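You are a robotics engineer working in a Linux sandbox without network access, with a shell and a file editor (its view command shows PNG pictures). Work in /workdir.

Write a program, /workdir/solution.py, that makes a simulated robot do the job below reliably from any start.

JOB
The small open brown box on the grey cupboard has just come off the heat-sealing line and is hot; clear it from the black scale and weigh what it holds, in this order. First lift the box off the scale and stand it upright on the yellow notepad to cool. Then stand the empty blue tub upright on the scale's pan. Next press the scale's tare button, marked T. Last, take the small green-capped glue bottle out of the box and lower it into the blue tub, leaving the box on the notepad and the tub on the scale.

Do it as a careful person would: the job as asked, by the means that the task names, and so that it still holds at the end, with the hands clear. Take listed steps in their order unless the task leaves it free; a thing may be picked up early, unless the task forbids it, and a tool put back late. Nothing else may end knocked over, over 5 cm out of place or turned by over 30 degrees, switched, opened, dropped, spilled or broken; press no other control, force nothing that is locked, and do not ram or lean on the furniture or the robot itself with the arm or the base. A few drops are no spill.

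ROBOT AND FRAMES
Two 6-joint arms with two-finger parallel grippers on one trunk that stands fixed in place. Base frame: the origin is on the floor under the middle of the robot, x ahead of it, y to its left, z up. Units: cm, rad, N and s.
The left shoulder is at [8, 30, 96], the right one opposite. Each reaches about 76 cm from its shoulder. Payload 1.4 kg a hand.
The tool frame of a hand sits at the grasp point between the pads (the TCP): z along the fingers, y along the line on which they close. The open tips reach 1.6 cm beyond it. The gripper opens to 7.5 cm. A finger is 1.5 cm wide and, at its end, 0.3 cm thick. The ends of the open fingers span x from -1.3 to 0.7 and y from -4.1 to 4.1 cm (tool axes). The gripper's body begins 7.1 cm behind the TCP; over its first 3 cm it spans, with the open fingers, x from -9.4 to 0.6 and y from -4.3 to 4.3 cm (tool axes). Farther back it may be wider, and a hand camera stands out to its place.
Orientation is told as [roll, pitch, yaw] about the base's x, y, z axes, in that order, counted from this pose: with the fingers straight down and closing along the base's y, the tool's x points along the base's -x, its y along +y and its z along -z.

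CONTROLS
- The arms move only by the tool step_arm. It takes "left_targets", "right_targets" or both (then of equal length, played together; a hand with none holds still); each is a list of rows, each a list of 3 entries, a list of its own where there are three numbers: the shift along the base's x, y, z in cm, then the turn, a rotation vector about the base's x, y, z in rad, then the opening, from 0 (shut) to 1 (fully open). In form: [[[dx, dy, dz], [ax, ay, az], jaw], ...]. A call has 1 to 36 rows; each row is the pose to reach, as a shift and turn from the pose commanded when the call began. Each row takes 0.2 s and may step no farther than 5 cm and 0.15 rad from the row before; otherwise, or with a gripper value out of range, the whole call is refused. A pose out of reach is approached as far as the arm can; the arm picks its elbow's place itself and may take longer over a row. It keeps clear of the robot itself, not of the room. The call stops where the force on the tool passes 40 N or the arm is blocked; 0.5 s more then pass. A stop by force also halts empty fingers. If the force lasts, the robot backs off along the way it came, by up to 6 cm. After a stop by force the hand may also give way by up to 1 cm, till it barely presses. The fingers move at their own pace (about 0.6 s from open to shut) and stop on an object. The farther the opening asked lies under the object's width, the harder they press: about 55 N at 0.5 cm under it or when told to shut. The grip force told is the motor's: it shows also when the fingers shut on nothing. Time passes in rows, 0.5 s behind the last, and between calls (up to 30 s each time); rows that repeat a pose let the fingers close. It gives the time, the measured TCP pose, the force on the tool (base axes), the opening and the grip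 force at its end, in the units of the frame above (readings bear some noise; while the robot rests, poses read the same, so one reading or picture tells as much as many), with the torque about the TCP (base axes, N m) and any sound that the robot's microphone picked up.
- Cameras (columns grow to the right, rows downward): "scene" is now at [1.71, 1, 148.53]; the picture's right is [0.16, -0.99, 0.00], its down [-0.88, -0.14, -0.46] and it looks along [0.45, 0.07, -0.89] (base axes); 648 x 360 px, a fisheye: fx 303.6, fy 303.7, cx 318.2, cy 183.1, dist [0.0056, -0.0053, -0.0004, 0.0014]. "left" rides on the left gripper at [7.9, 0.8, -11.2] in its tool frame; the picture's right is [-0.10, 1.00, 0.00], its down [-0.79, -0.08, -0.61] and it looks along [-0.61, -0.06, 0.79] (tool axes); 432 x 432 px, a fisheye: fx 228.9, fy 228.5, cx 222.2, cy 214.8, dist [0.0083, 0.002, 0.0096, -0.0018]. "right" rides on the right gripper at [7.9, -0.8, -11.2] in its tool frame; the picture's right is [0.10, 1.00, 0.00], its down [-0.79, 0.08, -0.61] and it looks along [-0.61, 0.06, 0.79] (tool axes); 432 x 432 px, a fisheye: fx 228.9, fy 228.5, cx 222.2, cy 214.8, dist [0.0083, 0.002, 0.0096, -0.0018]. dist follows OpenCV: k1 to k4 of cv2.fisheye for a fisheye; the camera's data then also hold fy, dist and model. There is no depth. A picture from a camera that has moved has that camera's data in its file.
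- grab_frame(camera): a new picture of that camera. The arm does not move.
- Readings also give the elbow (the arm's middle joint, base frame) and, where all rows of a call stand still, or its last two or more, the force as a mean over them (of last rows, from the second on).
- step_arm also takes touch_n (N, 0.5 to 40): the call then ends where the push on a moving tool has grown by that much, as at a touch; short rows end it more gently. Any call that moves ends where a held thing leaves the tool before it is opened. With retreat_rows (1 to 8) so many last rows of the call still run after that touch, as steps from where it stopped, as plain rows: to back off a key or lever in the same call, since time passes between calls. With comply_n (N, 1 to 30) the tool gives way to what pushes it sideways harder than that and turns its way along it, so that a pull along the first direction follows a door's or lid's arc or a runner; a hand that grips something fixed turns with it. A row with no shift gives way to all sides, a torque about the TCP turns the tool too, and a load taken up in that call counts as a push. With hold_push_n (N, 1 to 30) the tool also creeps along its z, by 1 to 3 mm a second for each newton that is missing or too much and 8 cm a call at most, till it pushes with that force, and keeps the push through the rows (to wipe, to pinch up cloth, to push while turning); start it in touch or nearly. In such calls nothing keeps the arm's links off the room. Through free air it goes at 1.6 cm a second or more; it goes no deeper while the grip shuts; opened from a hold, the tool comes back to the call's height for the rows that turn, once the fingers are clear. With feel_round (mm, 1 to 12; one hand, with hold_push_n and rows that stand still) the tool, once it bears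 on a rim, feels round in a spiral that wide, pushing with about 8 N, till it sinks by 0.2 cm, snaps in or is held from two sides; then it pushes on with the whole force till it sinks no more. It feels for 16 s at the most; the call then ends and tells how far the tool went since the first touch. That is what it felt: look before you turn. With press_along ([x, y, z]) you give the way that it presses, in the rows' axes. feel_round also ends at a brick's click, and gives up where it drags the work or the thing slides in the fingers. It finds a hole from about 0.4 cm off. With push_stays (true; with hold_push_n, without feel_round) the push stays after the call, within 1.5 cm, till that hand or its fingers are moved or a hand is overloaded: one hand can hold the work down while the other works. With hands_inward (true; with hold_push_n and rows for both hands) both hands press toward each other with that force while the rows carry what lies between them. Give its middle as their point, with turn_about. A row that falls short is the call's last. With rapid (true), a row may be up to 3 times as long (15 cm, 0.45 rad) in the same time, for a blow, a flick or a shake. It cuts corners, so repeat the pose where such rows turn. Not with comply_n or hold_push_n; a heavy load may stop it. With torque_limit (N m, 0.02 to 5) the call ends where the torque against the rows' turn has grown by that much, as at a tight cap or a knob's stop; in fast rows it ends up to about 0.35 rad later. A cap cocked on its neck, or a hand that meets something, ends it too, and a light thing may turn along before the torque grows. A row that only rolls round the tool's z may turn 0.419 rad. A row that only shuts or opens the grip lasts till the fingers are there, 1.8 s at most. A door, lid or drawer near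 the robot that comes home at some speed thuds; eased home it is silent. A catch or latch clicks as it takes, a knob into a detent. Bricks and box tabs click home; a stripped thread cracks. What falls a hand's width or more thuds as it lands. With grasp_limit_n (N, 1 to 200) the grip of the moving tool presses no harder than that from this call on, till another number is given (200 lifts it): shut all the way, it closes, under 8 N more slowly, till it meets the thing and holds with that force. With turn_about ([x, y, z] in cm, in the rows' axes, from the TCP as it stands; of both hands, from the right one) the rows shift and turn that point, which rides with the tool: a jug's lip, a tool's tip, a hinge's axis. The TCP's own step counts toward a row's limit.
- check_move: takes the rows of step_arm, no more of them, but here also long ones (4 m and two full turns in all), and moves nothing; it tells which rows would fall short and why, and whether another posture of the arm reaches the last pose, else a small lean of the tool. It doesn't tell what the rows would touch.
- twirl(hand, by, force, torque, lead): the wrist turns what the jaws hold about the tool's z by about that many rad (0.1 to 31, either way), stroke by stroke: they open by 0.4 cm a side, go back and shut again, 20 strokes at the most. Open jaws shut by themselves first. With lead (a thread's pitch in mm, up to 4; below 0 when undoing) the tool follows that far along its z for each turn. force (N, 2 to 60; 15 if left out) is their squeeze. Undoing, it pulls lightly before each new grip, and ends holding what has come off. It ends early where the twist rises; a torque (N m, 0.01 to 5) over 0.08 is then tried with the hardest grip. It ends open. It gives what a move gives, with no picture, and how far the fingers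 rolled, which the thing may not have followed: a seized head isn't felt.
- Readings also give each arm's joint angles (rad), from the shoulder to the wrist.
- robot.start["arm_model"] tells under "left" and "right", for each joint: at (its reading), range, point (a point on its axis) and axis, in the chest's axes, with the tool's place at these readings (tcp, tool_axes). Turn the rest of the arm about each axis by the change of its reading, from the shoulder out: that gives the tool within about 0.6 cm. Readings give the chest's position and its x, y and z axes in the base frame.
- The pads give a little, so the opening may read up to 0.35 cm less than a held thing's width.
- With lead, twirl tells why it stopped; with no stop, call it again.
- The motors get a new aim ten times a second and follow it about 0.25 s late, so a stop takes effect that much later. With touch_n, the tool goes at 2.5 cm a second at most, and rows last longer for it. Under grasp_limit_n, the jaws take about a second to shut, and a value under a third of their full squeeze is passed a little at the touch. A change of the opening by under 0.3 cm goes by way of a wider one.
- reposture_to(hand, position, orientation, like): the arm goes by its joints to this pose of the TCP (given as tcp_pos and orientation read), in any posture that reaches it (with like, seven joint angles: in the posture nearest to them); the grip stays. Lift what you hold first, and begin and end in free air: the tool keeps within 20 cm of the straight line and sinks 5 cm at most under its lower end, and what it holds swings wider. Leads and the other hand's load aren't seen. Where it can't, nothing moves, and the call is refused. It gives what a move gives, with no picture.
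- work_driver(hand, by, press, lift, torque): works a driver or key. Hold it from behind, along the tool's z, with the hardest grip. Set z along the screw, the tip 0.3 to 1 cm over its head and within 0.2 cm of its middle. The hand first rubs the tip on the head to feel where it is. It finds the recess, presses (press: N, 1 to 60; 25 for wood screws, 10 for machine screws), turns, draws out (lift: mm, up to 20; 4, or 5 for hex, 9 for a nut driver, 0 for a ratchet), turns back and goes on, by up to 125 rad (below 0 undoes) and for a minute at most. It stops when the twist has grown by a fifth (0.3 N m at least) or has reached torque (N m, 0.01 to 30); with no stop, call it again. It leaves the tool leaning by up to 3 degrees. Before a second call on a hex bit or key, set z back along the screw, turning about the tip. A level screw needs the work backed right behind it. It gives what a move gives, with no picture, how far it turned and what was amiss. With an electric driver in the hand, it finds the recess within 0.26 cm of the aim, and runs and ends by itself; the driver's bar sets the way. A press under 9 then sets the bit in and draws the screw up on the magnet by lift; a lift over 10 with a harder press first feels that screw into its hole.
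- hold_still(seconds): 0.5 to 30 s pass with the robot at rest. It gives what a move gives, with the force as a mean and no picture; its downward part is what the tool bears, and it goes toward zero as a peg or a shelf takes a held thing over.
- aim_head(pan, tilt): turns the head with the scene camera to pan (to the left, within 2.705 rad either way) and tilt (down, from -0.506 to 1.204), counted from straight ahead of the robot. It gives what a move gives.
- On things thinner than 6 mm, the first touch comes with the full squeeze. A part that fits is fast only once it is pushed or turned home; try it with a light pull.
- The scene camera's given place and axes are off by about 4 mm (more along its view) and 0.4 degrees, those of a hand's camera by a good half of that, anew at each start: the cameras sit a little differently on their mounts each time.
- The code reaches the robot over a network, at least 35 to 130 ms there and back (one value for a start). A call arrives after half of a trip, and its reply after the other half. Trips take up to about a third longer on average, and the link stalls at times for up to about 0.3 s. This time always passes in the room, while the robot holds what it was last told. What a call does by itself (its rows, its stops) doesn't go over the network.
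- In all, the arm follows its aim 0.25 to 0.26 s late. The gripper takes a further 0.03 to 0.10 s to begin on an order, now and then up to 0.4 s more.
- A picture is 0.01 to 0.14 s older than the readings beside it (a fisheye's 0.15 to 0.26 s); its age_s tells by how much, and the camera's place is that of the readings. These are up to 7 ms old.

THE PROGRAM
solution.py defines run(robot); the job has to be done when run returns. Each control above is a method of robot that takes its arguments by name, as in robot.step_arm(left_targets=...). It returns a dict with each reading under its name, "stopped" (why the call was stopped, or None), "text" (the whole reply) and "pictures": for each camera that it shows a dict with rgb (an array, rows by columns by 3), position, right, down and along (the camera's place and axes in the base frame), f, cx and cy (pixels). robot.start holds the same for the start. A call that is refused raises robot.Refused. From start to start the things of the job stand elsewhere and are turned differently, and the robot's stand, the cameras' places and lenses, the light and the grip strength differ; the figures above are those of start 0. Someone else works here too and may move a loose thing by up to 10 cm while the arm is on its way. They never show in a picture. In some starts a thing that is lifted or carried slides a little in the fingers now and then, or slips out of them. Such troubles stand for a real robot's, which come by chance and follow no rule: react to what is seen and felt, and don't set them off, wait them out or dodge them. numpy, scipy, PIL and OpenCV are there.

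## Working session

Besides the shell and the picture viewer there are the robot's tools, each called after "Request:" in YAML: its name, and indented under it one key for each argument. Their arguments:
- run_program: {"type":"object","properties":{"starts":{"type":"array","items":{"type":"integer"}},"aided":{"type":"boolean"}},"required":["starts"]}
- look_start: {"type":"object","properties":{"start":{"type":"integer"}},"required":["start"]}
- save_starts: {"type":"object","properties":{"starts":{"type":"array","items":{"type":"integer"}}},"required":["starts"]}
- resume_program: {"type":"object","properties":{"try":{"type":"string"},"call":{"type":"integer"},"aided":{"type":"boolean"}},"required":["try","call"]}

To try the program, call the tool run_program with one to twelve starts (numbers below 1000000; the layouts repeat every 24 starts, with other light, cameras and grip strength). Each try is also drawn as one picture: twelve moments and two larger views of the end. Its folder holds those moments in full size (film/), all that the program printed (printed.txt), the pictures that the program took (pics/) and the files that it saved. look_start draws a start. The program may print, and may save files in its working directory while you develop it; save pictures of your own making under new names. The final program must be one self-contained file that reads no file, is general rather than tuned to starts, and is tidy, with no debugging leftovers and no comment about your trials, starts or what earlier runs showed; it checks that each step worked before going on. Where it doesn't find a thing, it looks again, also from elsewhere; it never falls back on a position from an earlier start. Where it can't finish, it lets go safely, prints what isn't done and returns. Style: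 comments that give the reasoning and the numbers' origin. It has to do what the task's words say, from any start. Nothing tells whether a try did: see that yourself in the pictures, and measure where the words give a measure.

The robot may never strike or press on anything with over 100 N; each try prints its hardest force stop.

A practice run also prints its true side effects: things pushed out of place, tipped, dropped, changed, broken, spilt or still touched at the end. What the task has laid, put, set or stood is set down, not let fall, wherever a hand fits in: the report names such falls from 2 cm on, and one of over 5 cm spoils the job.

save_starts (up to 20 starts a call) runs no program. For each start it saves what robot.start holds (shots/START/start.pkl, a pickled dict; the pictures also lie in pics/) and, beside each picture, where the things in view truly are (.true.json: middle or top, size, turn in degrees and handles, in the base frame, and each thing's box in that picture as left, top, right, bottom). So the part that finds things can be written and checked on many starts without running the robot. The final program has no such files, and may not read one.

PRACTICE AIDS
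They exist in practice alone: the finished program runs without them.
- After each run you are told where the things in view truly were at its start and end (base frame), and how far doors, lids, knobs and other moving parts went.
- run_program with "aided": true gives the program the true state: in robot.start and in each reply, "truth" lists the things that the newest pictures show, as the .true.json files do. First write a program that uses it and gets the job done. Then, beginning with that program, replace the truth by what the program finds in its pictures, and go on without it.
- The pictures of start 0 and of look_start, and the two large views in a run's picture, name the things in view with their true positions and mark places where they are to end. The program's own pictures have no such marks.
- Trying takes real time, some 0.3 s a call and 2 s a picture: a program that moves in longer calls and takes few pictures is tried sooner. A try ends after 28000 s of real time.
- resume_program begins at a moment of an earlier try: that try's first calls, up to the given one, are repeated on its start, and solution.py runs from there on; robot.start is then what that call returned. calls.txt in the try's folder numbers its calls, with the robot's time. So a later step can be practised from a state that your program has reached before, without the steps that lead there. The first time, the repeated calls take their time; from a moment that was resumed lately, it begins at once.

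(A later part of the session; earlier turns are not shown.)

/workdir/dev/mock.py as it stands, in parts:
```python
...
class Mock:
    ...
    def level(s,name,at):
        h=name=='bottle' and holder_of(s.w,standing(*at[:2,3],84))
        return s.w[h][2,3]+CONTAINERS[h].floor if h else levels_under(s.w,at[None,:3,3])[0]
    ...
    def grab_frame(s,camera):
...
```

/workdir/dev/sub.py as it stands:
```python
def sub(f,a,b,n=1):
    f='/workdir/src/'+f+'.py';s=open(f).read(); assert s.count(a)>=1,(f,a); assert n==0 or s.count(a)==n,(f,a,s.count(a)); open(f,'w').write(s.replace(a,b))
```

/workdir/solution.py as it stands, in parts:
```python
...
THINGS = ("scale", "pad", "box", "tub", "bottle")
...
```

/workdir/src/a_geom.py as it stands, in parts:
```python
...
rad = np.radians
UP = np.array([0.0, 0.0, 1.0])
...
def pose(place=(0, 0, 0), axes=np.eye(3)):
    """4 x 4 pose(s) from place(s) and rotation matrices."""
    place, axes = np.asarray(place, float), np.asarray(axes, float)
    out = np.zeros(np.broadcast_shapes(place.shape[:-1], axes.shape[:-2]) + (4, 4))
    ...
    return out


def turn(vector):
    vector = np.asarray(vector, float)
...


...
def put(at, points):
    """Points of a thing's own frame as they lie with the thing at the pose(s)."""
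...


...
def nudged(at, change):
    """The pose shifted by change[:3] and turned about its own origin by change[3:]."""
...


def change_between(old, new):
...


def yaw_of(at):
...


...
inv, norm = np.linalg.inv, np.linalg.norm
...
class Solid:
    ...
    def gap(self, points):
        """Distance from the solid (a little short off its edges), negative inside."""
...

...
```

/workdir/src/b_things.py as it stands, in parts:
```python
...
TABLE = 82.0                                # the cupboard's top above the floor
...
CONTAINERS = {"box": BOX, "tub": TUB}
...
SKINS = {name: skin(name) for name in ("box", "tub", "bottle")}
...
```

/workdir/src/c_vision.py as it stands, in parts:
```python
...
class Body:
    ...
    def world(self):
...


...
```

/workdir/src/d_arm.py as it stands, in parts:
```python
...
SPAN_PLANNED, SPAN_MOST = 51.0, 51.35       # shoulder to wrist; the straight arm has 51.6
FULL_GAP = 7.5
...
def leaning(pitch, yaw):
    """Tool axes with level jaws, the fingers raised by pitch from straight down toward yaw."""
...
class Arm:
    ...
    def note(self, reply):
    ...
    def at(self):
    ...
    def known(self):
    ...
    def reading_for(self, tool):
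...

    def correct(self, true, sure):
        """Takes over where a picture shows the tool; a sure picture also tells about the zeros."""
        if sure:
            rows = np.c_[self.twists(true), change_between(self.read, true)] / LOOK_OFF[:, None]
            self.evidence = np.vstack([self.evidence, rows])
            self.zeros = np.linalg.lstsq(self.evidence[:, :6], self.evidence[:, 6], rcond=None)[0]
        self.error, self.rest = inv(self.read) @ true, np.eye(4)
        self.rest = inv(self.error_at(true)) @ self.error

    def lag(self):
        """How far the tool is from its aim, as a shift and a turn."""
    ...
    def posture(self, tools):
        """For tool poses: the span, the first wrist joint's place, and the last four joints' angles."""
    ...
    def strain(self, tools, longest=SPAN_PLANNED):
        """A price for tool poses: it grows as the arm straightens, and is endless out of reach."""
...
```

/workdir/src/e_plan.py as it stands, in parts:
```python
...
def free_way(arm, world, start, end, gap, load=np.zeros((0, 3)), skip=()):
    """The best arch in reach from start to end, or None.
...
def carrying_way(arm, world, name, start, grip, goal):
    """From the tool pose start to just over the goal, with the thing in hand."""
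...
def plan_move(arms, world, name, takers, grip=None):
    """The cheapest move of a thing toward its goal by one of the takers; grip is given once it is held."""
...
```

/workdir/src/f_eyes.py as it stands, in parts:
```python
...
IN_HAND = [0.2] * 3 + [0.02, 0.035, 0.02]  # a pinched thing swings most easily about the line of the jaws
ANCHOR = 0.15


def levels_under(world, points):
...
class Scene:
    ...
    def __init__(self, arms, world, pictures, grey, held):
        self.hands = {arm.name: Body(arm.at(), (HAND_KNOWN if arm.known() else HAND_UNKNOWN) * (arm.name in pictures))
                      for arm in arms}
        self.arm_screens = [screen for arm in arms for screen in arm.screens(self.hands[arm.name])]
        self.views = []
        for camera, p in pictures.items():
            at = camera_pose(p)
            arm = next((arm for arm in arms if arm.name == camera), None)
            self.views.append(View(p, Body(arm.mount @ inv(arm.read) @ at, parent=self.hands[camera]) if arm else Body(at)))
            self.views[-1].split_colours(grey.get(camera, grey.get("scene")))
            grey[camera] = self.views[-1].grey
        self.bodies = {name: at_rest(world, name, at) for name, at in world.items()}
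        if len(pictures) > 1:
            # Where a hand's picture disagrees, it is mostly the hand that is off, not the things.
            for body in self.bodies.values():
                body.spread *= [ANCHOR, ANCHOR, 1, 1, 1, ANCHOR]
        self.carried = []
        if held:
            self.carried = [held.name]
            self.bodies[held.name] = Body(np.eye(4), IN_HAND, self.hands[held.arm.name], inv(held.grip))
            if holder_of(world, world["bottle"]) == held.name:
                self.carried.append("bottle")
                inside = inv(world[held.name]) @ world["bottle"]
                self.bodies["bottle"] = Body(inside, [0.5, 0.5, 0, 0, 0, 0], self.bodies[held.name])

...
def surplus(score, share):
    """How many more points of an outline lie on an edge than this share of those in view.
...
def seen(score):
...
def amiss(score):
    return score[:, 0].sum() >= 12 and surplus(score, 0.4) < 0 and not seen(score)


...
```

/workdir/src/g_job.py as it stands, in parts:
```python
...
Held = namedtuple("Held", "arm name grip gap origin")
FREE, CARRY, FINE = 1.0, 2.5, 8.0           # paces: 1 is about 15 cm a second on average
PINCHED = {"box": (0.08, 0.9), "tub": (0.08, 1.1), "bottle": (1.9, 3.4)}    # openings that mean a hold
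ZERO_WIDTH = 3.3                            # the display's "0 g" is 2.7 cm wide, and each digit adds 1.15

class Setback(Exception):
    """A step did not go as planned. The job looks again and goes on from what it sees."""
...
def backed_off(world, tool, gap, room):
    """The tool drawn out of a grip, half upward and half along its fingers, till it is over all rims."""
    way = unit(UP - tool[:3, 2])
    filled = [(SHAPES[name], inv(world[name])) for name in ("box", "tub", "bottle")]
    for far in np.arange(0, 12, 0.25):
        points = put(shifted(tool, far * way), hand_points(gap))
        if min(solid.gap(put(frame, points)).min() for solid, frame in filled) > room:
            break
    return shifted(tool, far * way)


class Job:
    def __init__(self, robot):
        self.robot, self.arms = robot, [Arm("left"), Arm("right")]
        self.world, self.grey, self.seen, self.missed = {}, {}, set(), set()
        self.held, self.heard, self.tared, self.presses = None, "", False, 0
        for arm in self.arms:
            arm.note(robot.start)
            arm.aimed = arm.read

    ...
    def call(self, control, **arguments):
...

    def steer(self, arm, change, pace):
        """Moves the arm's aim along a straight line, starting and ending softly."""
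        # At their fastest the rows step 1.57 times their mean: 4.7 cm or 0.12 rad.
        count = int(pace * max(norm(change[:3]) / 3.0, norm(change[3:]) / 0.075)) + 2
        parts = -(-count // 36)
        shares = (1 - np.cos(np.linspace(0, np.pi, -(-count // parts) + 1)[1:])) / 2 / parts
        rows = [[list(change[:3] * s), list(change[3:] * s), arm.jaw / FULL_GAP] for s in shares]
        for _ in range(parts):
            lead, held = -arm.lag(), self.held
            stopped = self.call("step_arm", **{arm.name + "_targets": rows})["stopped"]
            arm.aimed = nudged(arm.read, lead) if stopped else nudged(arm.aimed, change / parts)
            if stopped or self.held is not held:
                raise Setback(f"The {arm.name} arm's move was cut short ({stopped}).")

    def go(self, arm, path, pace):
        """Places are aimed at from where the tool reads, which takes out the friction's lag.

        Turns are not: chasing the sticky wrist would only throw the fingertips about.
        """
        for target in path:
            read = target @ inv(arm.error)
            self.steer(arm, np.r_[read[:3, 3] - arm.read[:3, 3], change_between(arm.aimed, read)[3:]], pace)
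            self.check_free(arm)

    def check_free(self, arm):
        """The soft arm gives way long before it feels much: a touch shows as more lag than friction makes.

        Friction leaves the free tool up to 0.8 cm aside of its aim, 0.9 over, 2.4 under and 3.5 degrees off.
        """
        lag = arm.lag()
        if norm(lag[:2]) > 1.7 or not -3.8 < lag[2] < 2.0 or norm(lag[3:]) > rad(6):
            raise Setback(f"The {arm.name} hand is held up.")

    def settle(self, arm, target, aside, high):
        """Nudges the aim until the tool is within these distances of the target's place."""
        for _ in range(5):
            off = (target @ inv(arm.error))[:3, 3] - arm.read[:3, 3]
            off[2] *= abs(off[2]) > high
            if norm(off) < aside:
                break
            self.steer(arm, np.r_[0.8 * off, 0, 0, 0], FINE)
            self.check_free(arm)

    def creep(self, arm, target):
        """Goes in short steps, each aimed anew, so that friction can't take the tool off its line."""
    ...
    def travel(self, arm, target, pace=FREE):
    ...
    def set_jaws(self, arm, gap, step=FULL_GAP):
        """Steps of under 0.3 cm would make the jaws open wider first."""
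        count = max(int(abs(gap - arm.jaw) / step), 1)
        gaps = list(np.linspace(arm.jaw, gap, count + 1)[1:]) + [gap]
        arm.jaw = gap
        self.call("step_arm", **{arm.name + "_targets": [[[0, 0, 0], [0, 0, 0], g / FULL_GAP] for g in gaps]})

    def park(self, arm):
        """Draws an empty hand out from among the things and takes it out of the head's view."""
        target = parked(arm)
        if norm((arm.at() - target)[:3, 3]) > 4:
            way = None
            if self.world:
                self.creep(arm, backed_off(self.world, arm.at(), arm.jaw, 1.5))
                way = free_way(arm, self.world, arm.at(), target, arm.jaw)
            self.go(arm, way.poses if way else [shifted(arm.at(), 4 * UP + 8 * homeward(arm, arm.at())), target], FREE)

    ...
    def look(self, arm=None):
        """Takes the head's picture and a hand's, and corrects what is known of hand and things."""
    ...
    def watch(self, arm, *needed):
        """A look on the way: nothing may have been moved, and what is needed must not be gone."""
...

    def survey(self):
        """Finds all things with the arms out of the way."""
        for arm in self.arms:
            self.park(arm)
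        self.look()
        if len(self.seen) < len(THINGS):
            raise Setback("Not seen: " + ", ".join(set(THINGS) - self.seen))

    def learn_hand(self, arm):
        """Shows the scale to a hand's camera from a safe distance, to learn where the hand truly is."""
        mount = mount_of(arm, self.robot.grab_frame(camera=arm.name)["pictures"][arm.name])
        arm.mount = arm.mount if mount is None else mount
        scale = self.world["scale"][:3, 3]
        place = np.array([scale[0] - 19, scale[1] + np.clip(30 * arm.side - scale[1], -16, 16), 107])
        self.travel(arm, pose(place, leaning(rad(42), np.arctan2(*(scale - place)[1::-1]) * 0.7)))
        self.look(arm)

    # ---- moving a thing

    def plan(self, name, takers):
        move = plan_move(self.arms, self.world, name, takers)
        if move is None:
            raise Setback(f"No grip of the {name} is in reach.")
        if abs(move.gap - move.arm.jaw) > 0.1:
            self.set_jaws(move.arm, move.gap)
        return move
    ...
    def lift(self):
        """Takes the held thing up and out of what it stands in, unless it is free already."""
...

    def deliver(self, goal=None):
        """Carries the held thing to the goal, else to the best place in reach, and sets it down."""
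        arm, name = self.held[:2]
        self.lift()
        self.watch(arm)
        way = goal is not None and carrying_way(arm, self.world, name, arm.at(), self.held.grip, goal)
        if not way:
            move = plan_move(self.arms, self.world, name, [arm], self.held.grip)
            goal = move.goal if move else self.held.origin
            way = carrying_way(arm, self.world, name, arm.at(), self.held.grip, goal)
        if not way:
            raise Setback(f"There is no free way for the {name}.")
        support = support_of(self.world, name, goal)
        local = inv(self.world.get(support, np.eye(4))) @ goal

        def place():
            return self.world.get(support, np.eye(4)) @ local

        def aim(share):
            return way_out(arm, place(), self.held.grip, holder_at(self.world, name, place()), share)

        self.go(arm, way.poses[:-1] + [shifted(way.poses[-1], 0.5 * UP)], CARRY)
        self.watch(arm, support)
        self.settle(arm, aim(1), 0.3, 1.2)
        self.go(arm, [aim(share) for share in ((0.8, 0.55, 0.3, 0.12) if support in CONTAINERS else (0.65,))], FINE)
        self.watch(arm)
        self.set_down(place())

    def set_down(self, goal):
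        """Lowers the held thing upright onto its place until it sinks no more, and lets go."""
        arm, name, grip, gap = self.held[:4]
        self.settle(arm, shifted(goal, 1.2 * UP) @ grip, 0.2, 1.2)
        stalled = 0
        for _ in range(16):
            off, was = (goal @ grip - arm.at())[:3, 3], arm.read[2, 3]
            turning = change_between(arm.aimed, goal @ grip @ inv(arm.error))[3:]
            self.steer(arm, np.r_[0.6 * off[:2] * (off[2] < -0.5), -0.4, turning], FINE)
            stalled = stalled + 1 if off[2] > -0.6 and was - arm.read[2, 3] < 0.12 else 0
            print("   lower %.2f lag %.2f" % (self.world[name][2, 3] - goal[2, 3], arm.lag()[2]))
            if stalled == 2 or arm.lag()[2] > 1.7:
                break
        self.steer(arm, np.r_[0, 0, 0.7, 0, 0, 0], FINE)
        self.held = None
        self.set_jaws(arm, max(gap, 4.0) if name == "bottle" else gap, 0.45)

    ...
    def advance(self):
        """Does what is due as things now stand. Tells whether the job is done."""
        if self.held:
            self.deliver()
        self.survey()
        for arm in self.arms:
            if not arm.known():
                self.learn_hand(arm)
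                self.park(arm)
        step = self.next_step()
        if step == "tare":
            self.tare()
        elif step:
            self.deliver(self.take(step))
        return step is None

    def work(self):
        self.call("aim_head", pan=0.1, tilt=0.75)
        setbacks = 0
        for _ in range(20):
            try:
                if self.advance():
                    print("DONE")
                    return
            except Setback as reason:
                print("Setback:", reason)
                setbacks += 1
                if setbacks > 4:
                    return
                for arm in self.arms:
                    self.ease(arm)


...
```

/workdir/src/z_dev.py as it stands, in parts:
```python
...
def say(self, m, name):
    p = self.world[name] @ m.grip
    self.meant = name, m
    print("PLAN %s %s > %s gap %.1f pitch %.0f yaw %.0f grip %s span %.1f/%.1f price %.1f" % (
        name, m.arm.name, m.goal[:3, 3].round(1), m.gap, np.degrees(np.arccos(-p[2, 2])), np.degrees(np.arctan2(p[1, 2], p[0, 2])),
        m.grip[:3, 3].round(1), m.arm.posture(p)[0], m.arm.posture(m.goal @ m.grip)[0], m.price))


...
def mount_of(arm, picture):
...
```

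```bash
cd /workdir/dev; export OMP_NUM_THREADS=1; python3 - <<'E'
from sub import sub
sub('f_eyes','surplus(score, 0.4) < 0 and not seen(score)','surplus(score, 0.33) < 0 and not seen(score)')
sub('f_eyes','\nANCHOR = 0.15\n','\n')
sub('f_eyes','[ANCHOR, ANCHOR, 1, 1, 1, ANCHOR]','[0.15, 0.15, 1, 1, 1, 0.15]')
sub('d_arm','''    def correct(self, true, sure):''','''    def turn_toward(self, tool):
        """The turn of the aim that gives the tool these axes, although its load makes it sag."""
        return change_between(self.aimed, self.reading_for(tool))[3:] - tool[:3, :3] @ self.sag

    def correct(self, true, sure):''')
sub('g_job','FREE, CARRY, FINE = 1.0, 2.5, 8.0 ','FREE, CARRY, FINE = 1.0, 3.0, 8.0 ')
s=open('/workdir/src/g_job.py').read()
a=s.index('    def steer(');b=s.index('    def check_free(')
s=s[:a]+'''    def steer(self, arm, change, pace):
        """Moves the arm's aim along a straight line, starting and ending softly.

        Near the straight arm a short way takes a wide swing of the elbow, and that makes the soft
        arm bounce. So the rows are spaced by the joints' angles as well as by the tool's way.
        """
        shares = np.linspace(0, 1, 41)
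        angles = arm.posture(np.array([nudged(arm.aimed, share * change) for share in shares]) @ arm.error)[2:]
        # At their fastest the rows step 1.57 times their mean: 4.7 cm or 0.12 rad.
        plain = max(norm(change[:3]) / 3.0, norm(change[3:]) / 0.075, 1e-6) / 40
        efforts = np.r_[0, np.cumsum(np.maximum(np.abs(np.diff(angles)).max(0) / 0.1, plain))]
        count = int(pace * efforts[-1]) + 2
        parts = -(-count // 36)
        eased = (1 - np.cos(np.linspace(0, np.pi, -(-count // parts) + 1))) / 2
        for part in range(parts):
            marks = np.interp((part + eased) / parts * efforts[-1], efforts, shares)
            steps = np.outer(marks[1:] - marks[0], change)
            rows = [[step[:3].tolist(), step[3:].tolist(), arm.jaw / FULL_GAP] for step in steps]
            lead, held = -arm.lag(), self.held
            stopped = self.call("step_arm", **{arm.name + "_targets": rows})["stopped"]
            arm.aimed = nudged(arm.read, lead) if stopped else nudged(arm.aimed, steps[-1])
            if stopped or self.held is not held:
                raise Setback(f"The {arm.name} arm's move was cut short ({stopped}).")

    def go(self, arm, path, pace):
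        """Places are aimed at from where the tool reads, which takes out the friction's lag.

        Turns are not: chasing the sticky wrist would only throw the fingertips about.
        """
        for target in path:
            self.steer(arm, np.r_[(arm.reading_for(target) - arm.read)[:3, 3], arm.turn_toward(target)], pace)
            self.check_free(arm)

'''+s[b:]
open('/workdir/src/g_job.py','w').write(s)
sub('g_job','off = (target @ inv(arm.error))[:3, 3] - arm.read[:3, 3]','off = (target - arm.at())[:3, 3]')
sub('g_job','''            turning = change_between(arm.aimed, goal @ grip @ inv(arm.error))[3:]
            self.steer(arm, np.r_[0.6 * off[:2] * (off[2] < -0.5), -0.4, turning], FINE)
''','''            self.steer(arm, np.r_[0.6 * off[:2] * (off[2] < -0.5), -0.4, arm.turn_toward(goal @ grip)], FINE)
''')
sub('g_job','''        arm.jaw = gap
''','''        arm.jaw, arm.sag = gap, np.zeros(3)
''')
sub('g_job','''        self.lift()
        self.watch(arm)
        way = goal is not None and carrying_way(arm, self.world, name, arm.at(), self.held.grip, goal)
        if not way:
            move = plan_move(self.arms, self.world, name, [arm], self.held.grip)
            goal = move.goal if move else self.held.origin
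            way = carrying_way(arm, self.world, name, arm.at(), self.held.grip, goal)
''','''        self.lift()
        self.watch(arm)
        start = self.level() if name in CONTAINERS else arm.at()
        way = goal is not None and carrying_way(arm, self.world, name, start, self.held.grip, goal)
        if not way:
            move = plan_move(self.arms, self.world, name, [arm], self.held.grip)
            goal = move.goal if move else self.held.origin
            way = carrying_way(arm, self.world, name, start, self.held.grip, goal)
''')
sub('g_job','''    def deliver(self, goal=None):''','''    def level(self):
        """Turns a lifted container upright, as the tall bottle in it falls over at little more than 5 degrees."""
        arm, name, grip = self.held[:3]
        # After a rise, some 40 % of the wrist's lag is friction; the rest is the load's and stays.
        arm.sag = 0.6 * arm.lag()[3:] @ arm.read[:3, :3]
        tool = pose(arm.at()[:3, 3], turn(yaw_of(self.world[name]) * UP) @ grip[:3, :3])
        if not np.isfinite(arm.strain(tool, SPAN_MOST)):
            return arm.at()
        self.go(arm, [tool], FINE)
        return tool

    def deliver(self, goal=None):''')
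s=open('/workdir/src/g_job.py').read()
a=s.index('    def survey(');b=s.index('    # ---- moving a thing')
s=s[:a]+'''    def overlook(self, arm):
        """Shows the scale and its surroundings to a hand's camera from a safe distance."""
        if not arm.known():
            mount = mount_of(arm, self.robot.grab_frame(camera=arm.name)["pictures"][arm.name])
            arm.mount = arm.mount if mount is None else mount
        target = self.world["scale"][:3, 3] if "scale" in self.world else np.array([60.0, 0, TABLE])
        place = np.array([target[0] - 19, target[1] + np.clip(30 * arm.side - target[1], -16, 16), 107])
        self.travel(arm, pose(place, leaning(rad(42), np.arctan2(*(target - place)[1::-1]) * 0.7)))
        scene = self.look(arm)
        self.park(arm)
        return scene

    def survey(self):
        """Finds the things with the arms out of the way, if need be with the head turned or by a hand.

        The bottle may be hidden in the box; it is looked for when its turn comes.
        """
        for arm in self.arms:
            self.park(arm)
        unseen = set(THINGS) - {"bottle"}
        for eye in [None] * len(HEAD_AIMS) + self.arms:
            self.overlook(eye) if eye else self.look()
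            unseen -= self.seen
            if not unseen:
                return
            self.turn_head()
        raise Setback("Not found: " + ", ".join(sorted(unseen)) + ".")

    def turn_head(self):
        pan, tilt = next(self.head_aims)
        self.call("aim_head", pan=pan, tilt=tilt)

'''+s[b:]
s=s.replace('''                self.learn_hand(arm)
                self.park(arm)
''','''                self.overlook(arm)
''').replace('''        self.call("aim_head", pan=0.1, tilt=0.75)
''','''        self.turn_head()
''').replace('''        for arm in self.arms:
            arm.note(robot.start)
''','''        self.head_aims = itertools.cycle(HEAD_AIMS)
        for arm in self.arms:
            arm.note(robot.start)
''').replace('''ZERO_WIDTH =''','''HEAD_AIMS = [(0.1, 0.75), (-0.15, 0.85), (0.35, 0.65)]      # pan and tilt; each shows the whole top
ZERO_WIDTH =''').replace('for name in ("box", "tub", "bottle")]\n    for far','for name in world.keys() & SKINS.keys()]\n    for far').replace('if min(solid.gap(put(frame, points)).min() for solid, frame in filled) > room:','if all(solid.gap(put(frame, points)).min() > room for solid, frame in filled):').replace('''            way = None
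            if self.world:
                self.creep(arm, backed_off(self.world, arm.at(), arm.jaw, 1.5))
                way = free_way(arm, self.world, arm.at(), target, arm.jaw)
''','''            way = None
            if self.world:
                self.creep(arm, backed_off(self.world, arm.at(), arm.jaw, 1.5))
                way = free_way(arm, self.world, arm.at(), target, arm.jaw)
''').replace('if setbacks > 4:','if setbacks > 6:').replace('for _ in range(20):','for _ in range(24):')
open('/workdir/src/g_job.py','w').write(s)
E
sed -i 's/m.arm.posture(p)\[0\]/m.arm.posture(p).span/' ../src/z_dev.py; python3 mock.py 10 2>&1 | grep -v 'lower\|press' | tail -40 | cut -c1-170
```

```text
      [mock] box let go 0.0 high
#73 - box[36:100](0.2 -0.0 0.0)
#78 l dh0.5/0.5 box[36:100,0:0](0.2 -0.0 0.0) lag[0. 0. 0.] off[27.04 30.85  2.6 ]/43
PLAN tub left > [64.8 12.7 83.8] gap 3.8 pitch 64 yaw 41 grip [0.5 3.5 7. ] span 46.6/40.1 price 11.1
#82 l dh0.4/0.8 tub[0:0,145:95](-0.3 -0.3 0.0) lag[0. 0. 0.] off[-3.82 -0.17  5.24]/1
#87 l dh0.1/0.7 tub[0:0,163:97](-0.3 -0.3 0.0) lag[0. 0. 0.] off[-2.31 -0.23  3.8 ]/1
#94 l dh0.3/0.3 tub[5:100,147:91](-0.3 -0.3 -0.0) lag[0. 0. 0.] off[-0.07 -0.09  0.3 ]/0
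#99 l dh0.1/0.0 tub[4:100,147:91](-0.3 -0.3 0.0) lag[0. 0. 0.] off[-0.07 -0.09  0.3 ]/0 HELD z84.00 lean0.1 gap0.20 slid0.0/0
#106 l dh0.1/0.2 tub[22:95,147:91](-0.2 -0.0 -0.1) lag[0. 0. 0.] off[-0.08 -0.08  0.3 ]/0 HELD z86.17 lean0.3 gap0.20 slid0.0/0
#110 l dh0.1/0.1 tub[20:100,148:91](-0.3 -0.1 -0.1) lag[0. 0. 0.] off[-0.08 -0.08  0.3 ]/0 HELD z85.11 lean0.1 gap0.20 slid0.0/0
      [mock] tub let go 0.0 high
#127 - tub[48:100](-0.3 0.0 0.0)
#132 l dh0.3/0.9 tub[0:0,46:95](-0.3 0.1 -0.0) lag[0. 0. 0.] off[-15.39  -6.56   1.76]/30
#136 l dh0.1/0.1 tub[0:0,55:92](-0.3 0.1 -0.0) lag[0. 0. 0.] off[-12.71  -7.03  -2.16]/31
#141 l dh0.0/0.1 tub[0:0,35:97](-0.3 0.1 -0.0) lag[0. 0. 0.] off[-12.72  -7.03  -4.33]/31
#153 l dh0.1/0.2 tub[0:0,47:91](-0.4 0.1 -0.0) lag[0. 0. 0.] off[-15.47  -6.61   1.88]/31
   width 2.79999999999999
#157 - tub[48:100](-0.3 0.0 0.0)
#162 r dh0.2/0.3 tub[48:100,87:75](-0.2 0.0 0.0) lag[0. 0. 0.] off[ -9.07 -23.56  10.73]/20
PLAN bottle right > [ 63.  -19.8  82.8] gap 3.4 pitch 56 yaw 6 grip [-0.   0.  10.6] span 48.8/41.6 price 11.0
#166 r dh0.1/0.7 bot?[0:0,7:100](-0.1 0.1 -0.0) lag[0. 0. 0.] off[-2.72  0.    5.07]/1
#171 r dh0.0/0.0 bot?[0:0,0:0](-0.1 0.1 0.0) lag[0. 0. 0.] off[-1.89  0.02  3.49]/1
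#178 r dh0.0/0.1 bot?[0:0,0:0](-0.1 0.1 0.0) lag[0. 0. 0.] off[-0.03 -0.01 -0.04]/0
#186 r dh0.1/0.4 bot[0:0,87:97](-0.2 0.1 -0.0) lag[0. 0. 0.] off[ 0.05 -0.03 -0.01]/0 HELD z96.42 lean8.4 gap2.55 slid0.1/0
#192 r dh0.3/0.7 bot[0:0,53:96](-0.0 0.0 0.0) lag[0. 0. 0.] off[ 0.07 -0.03 -0.02]/0 HELD z85.37 lean0.7 gap2.55 slid0.0/0
#197 r dh0.1/0.1 bot[0:0,51:94](-0.0 -0.0 0.0) lag[0. 0. 0.] off[ 0.08 -0.02 -0.02]/0 HELD z84.06 lean0.1 gap2.55 slid0.0/0
      [mock] bottle let go 0.0 high
#212 - bot[19:100](-0.0 -0.0 0.0)
#217 r dh0.3/0.3 bot[6:100,38:100](-0.0 -0.0 0.0) lag[0. 0. 0.] off[-8.46  0.07  7.53]/14
PLAN bottle right > [63.4 12.8 84.2] gap 5.0 pitch 72 yaw 10 grip [-0.3 -0.   9.9] span 35.4/49.1 price 2.4
#221 r dh0.7/0.4 bot[0:0,61:100](-0.0 -0.0 -0.0) lag[0. 0. 0.] off[-2.53 -0.06  4.27]/0
#228 r dh0.1/0.1 bot[0:0,86:97](-0.0 -0.0 -0.0) lag[0. 0. 0.] off[ 0.04 -0.03 -0.09]/0
#232 r dh0.0/0.1 bot[0:0,86:97](0.0 -0.0 -0.0) lag[0. 0. 0.] off[-0.01 -0.    0.  ]/0
#237 r dh0.1/0.1 bot[0:0,64:98](0.1 -0.0 0.0) lag[0. 0. 0.] off[-0.02  0.    0.  ]/0 HELD z84.84 lean0.3 gap2.55 slid0.0/0
#243 r dh0.2/0.1 bot[0:0,125:94](0.1 0.2 -0.2) lag[0. 0. 0.] off[0.1  0.01 0.09]/0 HELD z94.23 lean8.1 gap2.55 slid0.1/0
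#250 r dh0.2/0.6 bot[0:0,16:87](0.0 0.2 -0.0) lag[0. 0. 0.] off[0.12 0.02 0.06]/0 HELD z85.58 lean0.8 gap2.55 slid0.0/0
      [mock] bottle let go 0.0 high
#266 - bot[21:100](0.1 0.0 -0.0)
DONE
END box margin 1.4 tub margin 1.1 tare 45 bottle in tub calls 149 78s
```

```bash
cd /workdir; ls; ls src dev; wc -l src/*; cat dev/build.sh
```

```text
dev
pics
runs
shots
solution.py
src
src_old1
src_old2
start0
dev:
build.sh
col.pkl
col.py
cols.py
cols012.pkl
cols013.pkl
e1.py
err.py
first.py
hands.pkl
hands.py
jo.py
jo2.py
jo3.py
kin.pkl
kin.py
kin0.py
kin2.py
lag.py
lib.py
m0.png
m1.png
m2.png
m3.png
mock.py
mont.py
multi.py
pl.py
r0.txt
r1.txt
reach.py
replay.pkl
replay.py
rp.sh
see.py
shape.py
slides.py
spans.py
sub.py
sum.sh
t1.py
t2.py
tab.py
tipfit.py
tipfit2.py
tips.py
topple.py
tr.sh
tri.py
tru.py
win.py
worst.py
z.png
z1.png
z2.png
z3.png

src:
a_geom.py
b_things.py
c_vision.py
d_arm.py
e_plan.py
explore1.py
f_eyes.py
g_job.py
z_dev.py
  135 src/a_geom.py
   88 src/b_things.py
  185 src/c_vision.py
  153 src/d_arm.py
  344 src/e_plan.py
   38 src/explore1.py
  245 src/f_eyes.py
  415 src/g_job.py
  127 src/z_dev.py
 1730 total
#!/bin/bash
cd /workdir
P="src/a_geom.py src/b_things.py src/c_vision.py src/d_arm.py src/e_plan.py src/f_eyes.py src/g_job.py"
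if [ "$1" = final ]; then cat $P > solution.py; else cat $P src/z_dev.py > solution.py; fi
python3 -c "import ast;ast.parse(open('solution.py').read())"; wc -l solution.py
```

```bash
cd /workdir; cat src/g_job.py
```

```text
# ------------------------------------------------------------------ the job

Held = namedtuple("Held", "arm name grip gap origin")
FREE, CARRY, FINE = 1.0, 3.0, 8.0           # paces: 1 is about 15 cm a second on average
PINCHED = {"box": (0.08, 0.9), "tub": (0.08, 1.1), "bottle": (1.9, 3.4)}    # openings that mean a hold
HEAD_AIMS = [(0.1, 0.75), (-0.15, 0.85), (0.35, 0.65)]      # pan and tilt; each shows the whole top
ZERO_WIDTH = 3.3                            # the display's "0 g" is 2.7 cm wide, and each digit adds 1.15


class Setback(Exception):
    """A step did not go as planned. The job looks again and goes on from what it sees."""


def parked(arm):
    """Beside the head's view of the cupboard, and well before its front edge."""
    return pose([34, 44 * arm.side, 106], leaning(0.9, 0.0))


def lookout(arm, world, tool, gap):
    """A pose behind and above a grip, from which the hand's camera sees into things."""
    ahead = unit(tool[:3, 2] * [1, 1, 0])
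    home = homeward(arm, tool)
    over = max(np.arccos(-tool[2, 2]) - rad(46), 0)
    for rise, back, dip in itertools.product((8, 6.5, 5), (8, 11), (over, over / 2, 0)):
        at = nudged(tool, np.r_[rise * UP + back * unit(home - 2 * ahead), dip * np.cross(UP, ahead)])
        if np.isfinite(arm.strain(at)) and clearance(world, put(at, hand_points(gap))) > 1.5:
            return at
    return shifted(tool, 5 * UP + 9 * home)


def backed_off(world, tool, gap, room):
    """The tool drawn out of a grip, half upward and half along its fingers, till it is over all rims."""
    way = unit(UP - tool[:3, 2])
    filled = [(SHAPES[name], inv(world[name])) for name in world.keys() & SKINS.keys()]
    for far in np.arange(0, 12, 0.25):
        points = put(shifted(tool, far * way), hand_points(gap))
        if all(solid.gap(put(frame, points)).min() > room for solid, frame in filled):
            break
    return shifted(tool, far * way)


class Job:
    def __init__(self, robot):
        self.robot, self.arms = robot, [Arm("left"), Arm("right")]
        self.world, self.grey, self.seen, self.missed = {}, {}, set(), set()
        self.held, self.heard, self.tared, self.presses = None, "", False, 0
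        self.head_aims = itertools.cycle(HEAD_AIMS)
        for arm in self.arms:
            arm.note(robot.start)
            arm.aimed = arm.read

    # ---- moving

    def call(self, control, **arguments):
        reply = getattr(self.robot, control)(**arguments)
        self.heard = str(reply.get("heard"))
        for arm in self.arms:
            arm.note(reply)
        if self.held:
            self.follow()
        return reply

    def follow(self):
        """The held thing and its content go with the hand; once the fingers are shut, it has fallen."""
        arm, name, grip = self.held[:3]
        at = arm.at() @ inv(grip)
        if arm.gap < PINCHED[name][0]:
            print(f"The {name} has slipped out of the fingers.")
            self.held, at = None, at_rest(self.world, name, standing(*at[:2, 3], TABLE + 2, yaw_of(at))).at
        change = at @ inv(self.world[name])
        for rider in riders(self.world, name):
            self.world[rider] = change @ self.world[rider]

    def steer(self, arm, change, pace):
        """Moves the arm's aim along a straight line, starting and ending softly.

        Near the straight arm a short way takes a wide swing of the elbow, and that makes the soft
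        arm bounce. So the rows are spaced by the joints' angles as well as by the tool's way.
        """
        shares = np.linspace(0, 1, 41)
        angles = arm.posture(np.array([nudged(arm.aimed, share * change) for share in shares]) @ arm.error)[2:]
        # At their fastest the rows step 1.57 times their mean: 4.7 cm or 0.12 rad.
        plain = max(norm(change[:3]) / 3.0, norm(change[3:]) / 0.075, 1e-6) / 40
        efforts = np.r_[0, np.cumsum(np.maximum(np.abs(np.diff(angles)).max(0) / 0.1, plain))]
        count = int(pace * efforts[-1]) + 2
        parts = -(-count // 36)
        eased = (1 - np.cos(np.linspace(0, np.pi, -(-count // parts) + 1))) / 2
        for part in range(parts):
            marks = np.interp((part + eased) / parts * efforts[-1], efforts, shares)
            steps = np.outer(marks[1:] - marks[0], change)
            rows = [[step[:3].tolist(), step[3:].tolist(), arm.jaw / FULL_GAP] for step in steps]
            lead, held = -arm.lag(), self.held
            stopped = self.call("step_arm", **{arm.name + "_targets": rows})["stopped"]
            arm.aimed = nudged(arm.read, lead) if stopped else nudged(arm.aimed, steps[-1])
            if stopped or self.held is not held:
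                raise Setback(f"The {arm.name} arm's move was cut short ({stopped}).")

    def go(self, arm, path, pace):
        """Places are aimed at from where the tool reads, which takes out the friction's lag.

        Turns are not: chasing the sticky wrist would only throw the fingertips about.
        """
        for target in path:
            self.steer(arm, np.r_[(arm.reading_for(target) - arm.read)[:3, 3], arm.turn_toward(target)], pace)
            self.check_free(arm)

    def check_free(self, arm):
        """The soft arm gives way long before it feels much: a touch shows as more lag than friction makes.

        Friction leaves the free tool up to 0.8 cm aside of its aim, 0.9 over, 2.4 under and 3.5 degrees off.
        """
        lag = arm.lag()
        if norm(lag[:2]) > 1.7 or not -3.8 < lag[2] < 2.0 or norm(lag[3:]) > rad(6):
            raise Setback(f"The {arm.name} hand is held up.")

    def settle(self, arm, target, aside, high):
        """Nudges the aim until the tool is within these distances of the target's place."""
        for _ in range(5):
            off = (target - arm.at())[:3, 3]
            off[2] *= abs(off[2]) > high
            if norm(off) < aside:
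                break
            self.steer(arm, np.r_[0.8 * off, 0, 0, 0], FINE)
            self.check_free(arm)

    def creep(self, arm, target):
        """Goes in short steps, each aimed anew, so that friction can't take the tool off its line."""
        self.go(arm, dense([arm.at(), target], 1.3)[1:], FINE / 2)

    def ease(self, arm):
        """Takes back what the aim lies sideways or downward beyond the tool, so that it stops pressing."""
        lag = arm.lag()
        self.steer(arm, np.r_[lag[:2], max(lag[2], 0), lag[3:] * (norm(lag[3:]) > rad(4))], FREE)

    def travel(self, arm, target, pace=FREE):
        way = free_way(arm, self.world, arm.at(), target, arm.jaw)
        if way is None:
            raise Setback(f"There is no free way for the {arm.name} hand.")
        self.go(arm, way.poses, pace)

    def set_jaws(self, arm, gap, step=FULL_GAP):
        """Steps of under 0.3 cm would make the jaws open wider first."""
        count = max(int(abs(gap - arm.jaw) / step), 1)
        gaps = list(np.linspace(arm.jaw, gap, count + 1)[1:]) + [gap]
        arm.jaw, arm.sag = gap, np.zeros(3)
        self.call("step_arm", **{arm.name + "_targets": [[[0, 0, 0], [0, 0, 0], g / FULL_GAP] for g in gaps]})

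    def park(self, arm):
        """Draws an empty hand out from among the things and takes it out of the head's view."""
        target = parked(arm)
        if norm((arm.at() - target)[:3, 3]) > 4:
            way = None
            if self.world:
                self.creep(arm, backed_off(self.world, arm.at(), arm.jaw, 1.5))
                way = free_way(arm, self.world, arm.at(), target, arm.jaw)
            self.go(arm, way.poses if way else [shifted(arm.at(), 4 * UP + 8 * homeward(arm, arm.at())), target], FREE)

    # ---- looking

    def look(self, arm=None):
        """Takes the head's picture and a hand's, and corrects what is known of hand and things."""
        held = self.held
        self.call("hold_still", seconds=0.5)            # pictures are up to 0.26 s old
        if self.held is not held:
            raise Setback("The hand is empty.")
        pictures = {}
        for camera in ("scene", arm.name) if arm else ("scene",):
            pictures[camera] = self.robot.grab_frame(camera=camera)["pictures"][camera]
        scene = Scene(self.arms, self.world, pictures, self.grey, self.held)
        self.seen, self.missed = scene.explain()
        self.world = scene.world()
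        if arm:
            marks = np.array([[0, 0]] + [score[1] for name, score in scene.scores.items() if name not in scene.carried])
            if self.held or surplus(marks, 0) > 25:
                arm.correct(scene.hands[arm.name].at, surplus(marks, 0.65) > 25)
        if self.held:
            self.held = self.held._replace(grip=inv(self.world[self.held.name]) @ arm.at())
        return scene

    def watch(self, arm, *needed):
        """A look on the way: nothing may have been moved, and what is needed must not be gone."""
        before = dict(self.world)
        scene = self.look(arm)
        for name in [name for name in THINGS if name not in scene.carried]:
            change = change_between(before[name], self.world[name])
            moved = max(norm(change[:3]), 10 * abs(np.sin(change[5])) * (name != "bottle")) > (1.5 if name in needed else 3)
            if moved or (name in needed and name in self.missed):
                raise Setback(f"The {name} is not where it was.")
        return scene

    def overlook(self, arm):
        """Shows the scale and its surroundings to a hand's camera from a safe distance."""
        if not arm.known():
            mount = mount_of(arm, self.robot.grab_frame(camera=arm.name)["pictures"][arm.name])
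            arm.mount = arm.mount if mount is None else mount
        target = self.world["scale"][:3, 3] if "scale" in self.world else np.array([60.0, 0, TABLE])
        place = np.array([target[0] - 19, target[1] + np.clip(30 * arm.side - target[1], -16, 16), 107])
        self.travel(arm, pose(place, leaning(rad(42), np.arctan2(*(target - place)[1::-1]) * 0.7)))
        scene = self.look(arm)
        self.park(arm)
        return scene

    def survey(self):
        """Finds the things with the arms out of the way, if need be with the head turned or by a hand.

        The bottle may be hidden in the box; it is looked for when its turn comes.
        """
        for arm in self.arms:
            self.park(arm)
        unseen = set(THINGS) - {"bottle"}
        for eye in [None] * len(HEAD_AIMS) + self.arms:
            self.overlook(eye) if eye else self.look()
            unseen -= self.seen
            if not unseen:
                return
            self.turn_head()
        raise Setback("Not found: " + ", ".join(sorted(unseen)) + ".")

    def turn_head(self):
        pan, tilt = next(self.head_aims)
        self.call("aim_head", pan=pan, tilt=tilt)

    # ---- moving a thing

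    def plan(self, name, takers):
        move = plan_move(self.arms, self.world, name, takers)
        if move is None:
            raise Setback(f"No grip of the {name} is in reach.")
        if abs(move.gap - move.arm.jaw) > 0.1:
            self.set_jaws(move.arm, move.gap)
        return move

    def take(self, name):
        """Closes in on a thing, looking after each stage, and grips it. Returns its goal."""
        move = self.plan(name, self.arms)
        arm = move.arm
        self.travel(arm, lookout(arm, self.world, self.world[name] @ move.grip, move.gap))
        self.watch(arm, name)
        move = self.plan(name, [arm])

        def aim(room=None):
            tool = self.world[name] @ move.grip
            return backed_off(self.world, tool, move.gap, room) if room else tool

        aside = 0.15 if name == "bottle" else 0.25
        self.travel(arm, aim(2.2), CARRY)
        self.watch(arm, name)
        self.creep(arm, aim(0.7))
        self.settle(arm, aim(0.7), 0.25, 0.5)
        self.watch(arm, name)
        self.settle(arm, aim(0.7), aside, 0.6)
        self.creep(arm, aim())
        self.settle(arm, aim(), aside, 0.3)
        self.watch(arm, name)
        self.settle(arm, aim(), aside + 0.05, 0.45)
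        self.set_jaws(arm, 0.0, 0.45)
        if not PINCHED[name][0] < arm.gap < PINCHED[name][1]:
            self.set_jaws(arm, move.gap, 0.45)
            raise Setback(f"The fingers did not close on the {name}.")
        self.held = Held(arm, name, inv(self.world[name]) @ arm.at(), move.gap, self.world[name])
        return move.goal

    def lift(self):
        """Takes the held thing up and out of what it stands in, unless it is free already."""
        arm, name, grip = self.held[:3]
        start = self.world[name]
        source = holder_at(self.world, name, start)
        feet = put(start, FEET[name])
        lacking = 1 - (feet[:, 2] - levels_under(self.world, feet)).min() / 2
        shares = np.linspace(0, 1, 5)[1:] if source else [min(lacking, 1)]
        if shares[-1] > 0.2:
            path = [way_out(arm, start, grip, source, share) for share in shares]
            self.go(arm, path, FINE)
            if (path[-1] - arm.at())[2, 3] > 0.4:
                self.go(arm, path[-1:], FINE)

    def level(self):
        """Turns a lifted container upright, as the tall bottle in it falls over at little more than 5 degrees."""
        arm, name, grip = self.held[:3]
        # After a rise, some 40 % of the wrist's lag is friction; the rest is the load's and stays.
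        arm.sag = 0.6 * arm.lag()[3:] @ arm.read[:3, :3]
        tool = pose(arm.at()[:3, 3], turn(yaw_of(self.world[name]) * UP) @ grip[:3, :3])
        if not np.isfinite(arm.strain(tool, SPAN_MOST)):
            return arm.at()
        self.go(arm, [tool], FINE)
        return tool

    def deliver(self, goal=None):
        """Carries the held thing to the goal, else to the best place in reach, and sets it down."""
        arm, name = self.held[:2]
        self.lift()
        self.watch(arm)
        start = self.level() if name in CONTAINERS else arm.at()
        way = goal is not None and carrying_way(arm, self.world, name, start, self.held.grip, goal)
        if not way:
            move = plan_move(self.arms, self.world, name, [arm], self.held.grip)
            goal = move.goal if move else self.held.origin
            way = carrying_way(arm, self.world, name, start, self.held.grip, goal)
        if not way:
            raise Setback(f"There is no free way for the {name}.")
        support = support_of(self.world, name, goal)
        local = inv(self.world.get(support, np.eye(4))) @ goal

        def place():
            return self.world.get(support, np.eye(4)) @ local

        def aim(share):
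            return way_out(arm, place(), self.held.grip, holder_at(self.world, name, place()), share)

        self.go(arm, way.poses[:-1] + [shifted(way.poses[-1], 0.5 * UP)], CARRY)
        self.watch(arm, support)
        self.settle(arm, aim(1), 0.3, 1.2)
        self.go(arm, [aim(share) for share in ((0.8, 0.55, 0.3, 0.12) if support in CONTAINERS else (0.65,))], FINE)
        self.watch(arm)
        self.set_down(place())

    def set_down(self, goal):
        """Lowers the held thing upright onto its place until it sinks no more, and lets go."""
        arm, name, grip, gap = self.held[:4]
        self.settle(arm, shifted(goal, 1.2 * UP) @ grip, 0.2, 1.2)
        stalled = 0
        for _ in range(16):
            off, was = (goal @ grip - arm.at())[:3, 3], arm.read[2, 3]
            self.steer(arm, np.r_[0.6 * off[:2] * (off[2] < -0.5), -0.4, arm.turn_toward(goal @ grip)], FINE)
            stalled = stalled + 1 if off[2] > -0.6 and was - arm.read[2, 3] < 0.12 else 0
            print("   lower %.2f lag %.2f" % (self.world[name][2, 3] - goal[2, 3], arm.lag()[2]))
            if stalled == 2 or arm.lag()[2] > 1.7:
                break
        self.steer(arm, np.r_[0, 0, 0.7, 0, 0, 0], FINE)
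        self.held = None
        self.set_jaws(arm, max(gap, 4.0) if name == "bottle" else gap, 0.45)

    # ---- the tare

    def tare(self):
        """Presses the T key with the shut fingertips; the display must then show a single digit."""
        arm, grip = plan_press(self.arms, self.world)

        def aim(height, back=0):
            return shifted(self.world["scale"] @ grip, [-back, 0, height])

        self.set_jaws(arm, 0.0)
        self.travel(arm, aim(7, 3))
        self.watch(arm, "scale")
        self.go(arm, [aim(3)], CARRY)
        self.watch(arm, "scale")
        self.creep(arm, aim(0.8))
        self.watch(arm, "scale")
        self.settle(arm, aim(0.8), 0.15, 0.5)
        # The arm yields about 0.5 cm per newton; each further press is a little firmer.
        self.presses += 1
        for _ in range(12):
            off = (aim(0) - arm.at())[:3, 3]
            self.steer(arm, np.r_[0.6 * off[:2], -0.7, 0, 0, 0], FINE / 2)
            print("   press", -off.round(2), arm.lag()[:3].round(1))
            if "click" in self.heard or arm.lag()[2] > min(2 + self.presses, 5):
                break
        self.ease(arm)
        self.go(arm, [aim(3), aim(7, 3)], CARRY)
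        width = lettering_width(self.look(arm).views[1], self.world["scale"])
        print("   width", width)
        if width is None or width > ZERO_WIDTH:
            raise Setback("The display does not show 0 g.")
        self.tared = True

    # ---- the whole

    def next_step(self):
        world = self.world
        if margin_on("pad", world["pad"], "box", world["box"]) < 0.2:
            return "box"
        if margin_on("scale", world["scale"], "tub", world["tub"]) < -0.3:
            return "tub"
        if not self.tared:
            return "tare"
        if holder_of(world, world["bottle"]) != "tub":
            return "bottle"
        return None

    def advance(self):
        """Does what is due as things now stand. Tells whether the job is done."""
        if self.held:
            self.deliver()
        self.survey()
        for arm in self.arms:
            if not arm.known():
                self.overlook(arm)
        step = self.next_step()
        if step == "tare":
            self.tare()
        elif step:
            self.deliver(self.take(step))
        return step is None

    def work(self):
        self.turn_head()
        setbacks = 0
        for _ in range(24):
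            try:
                if self.advance():
                    print("DONE")
                    return
            except Setback as reason:
                print("Setback:", reason)
                setbacks += 1
                if setbacks > 6:
                    return
                for arm in self.arms:
                    self.ease(arm)


def run(robot):
    Job(robot).work()
```

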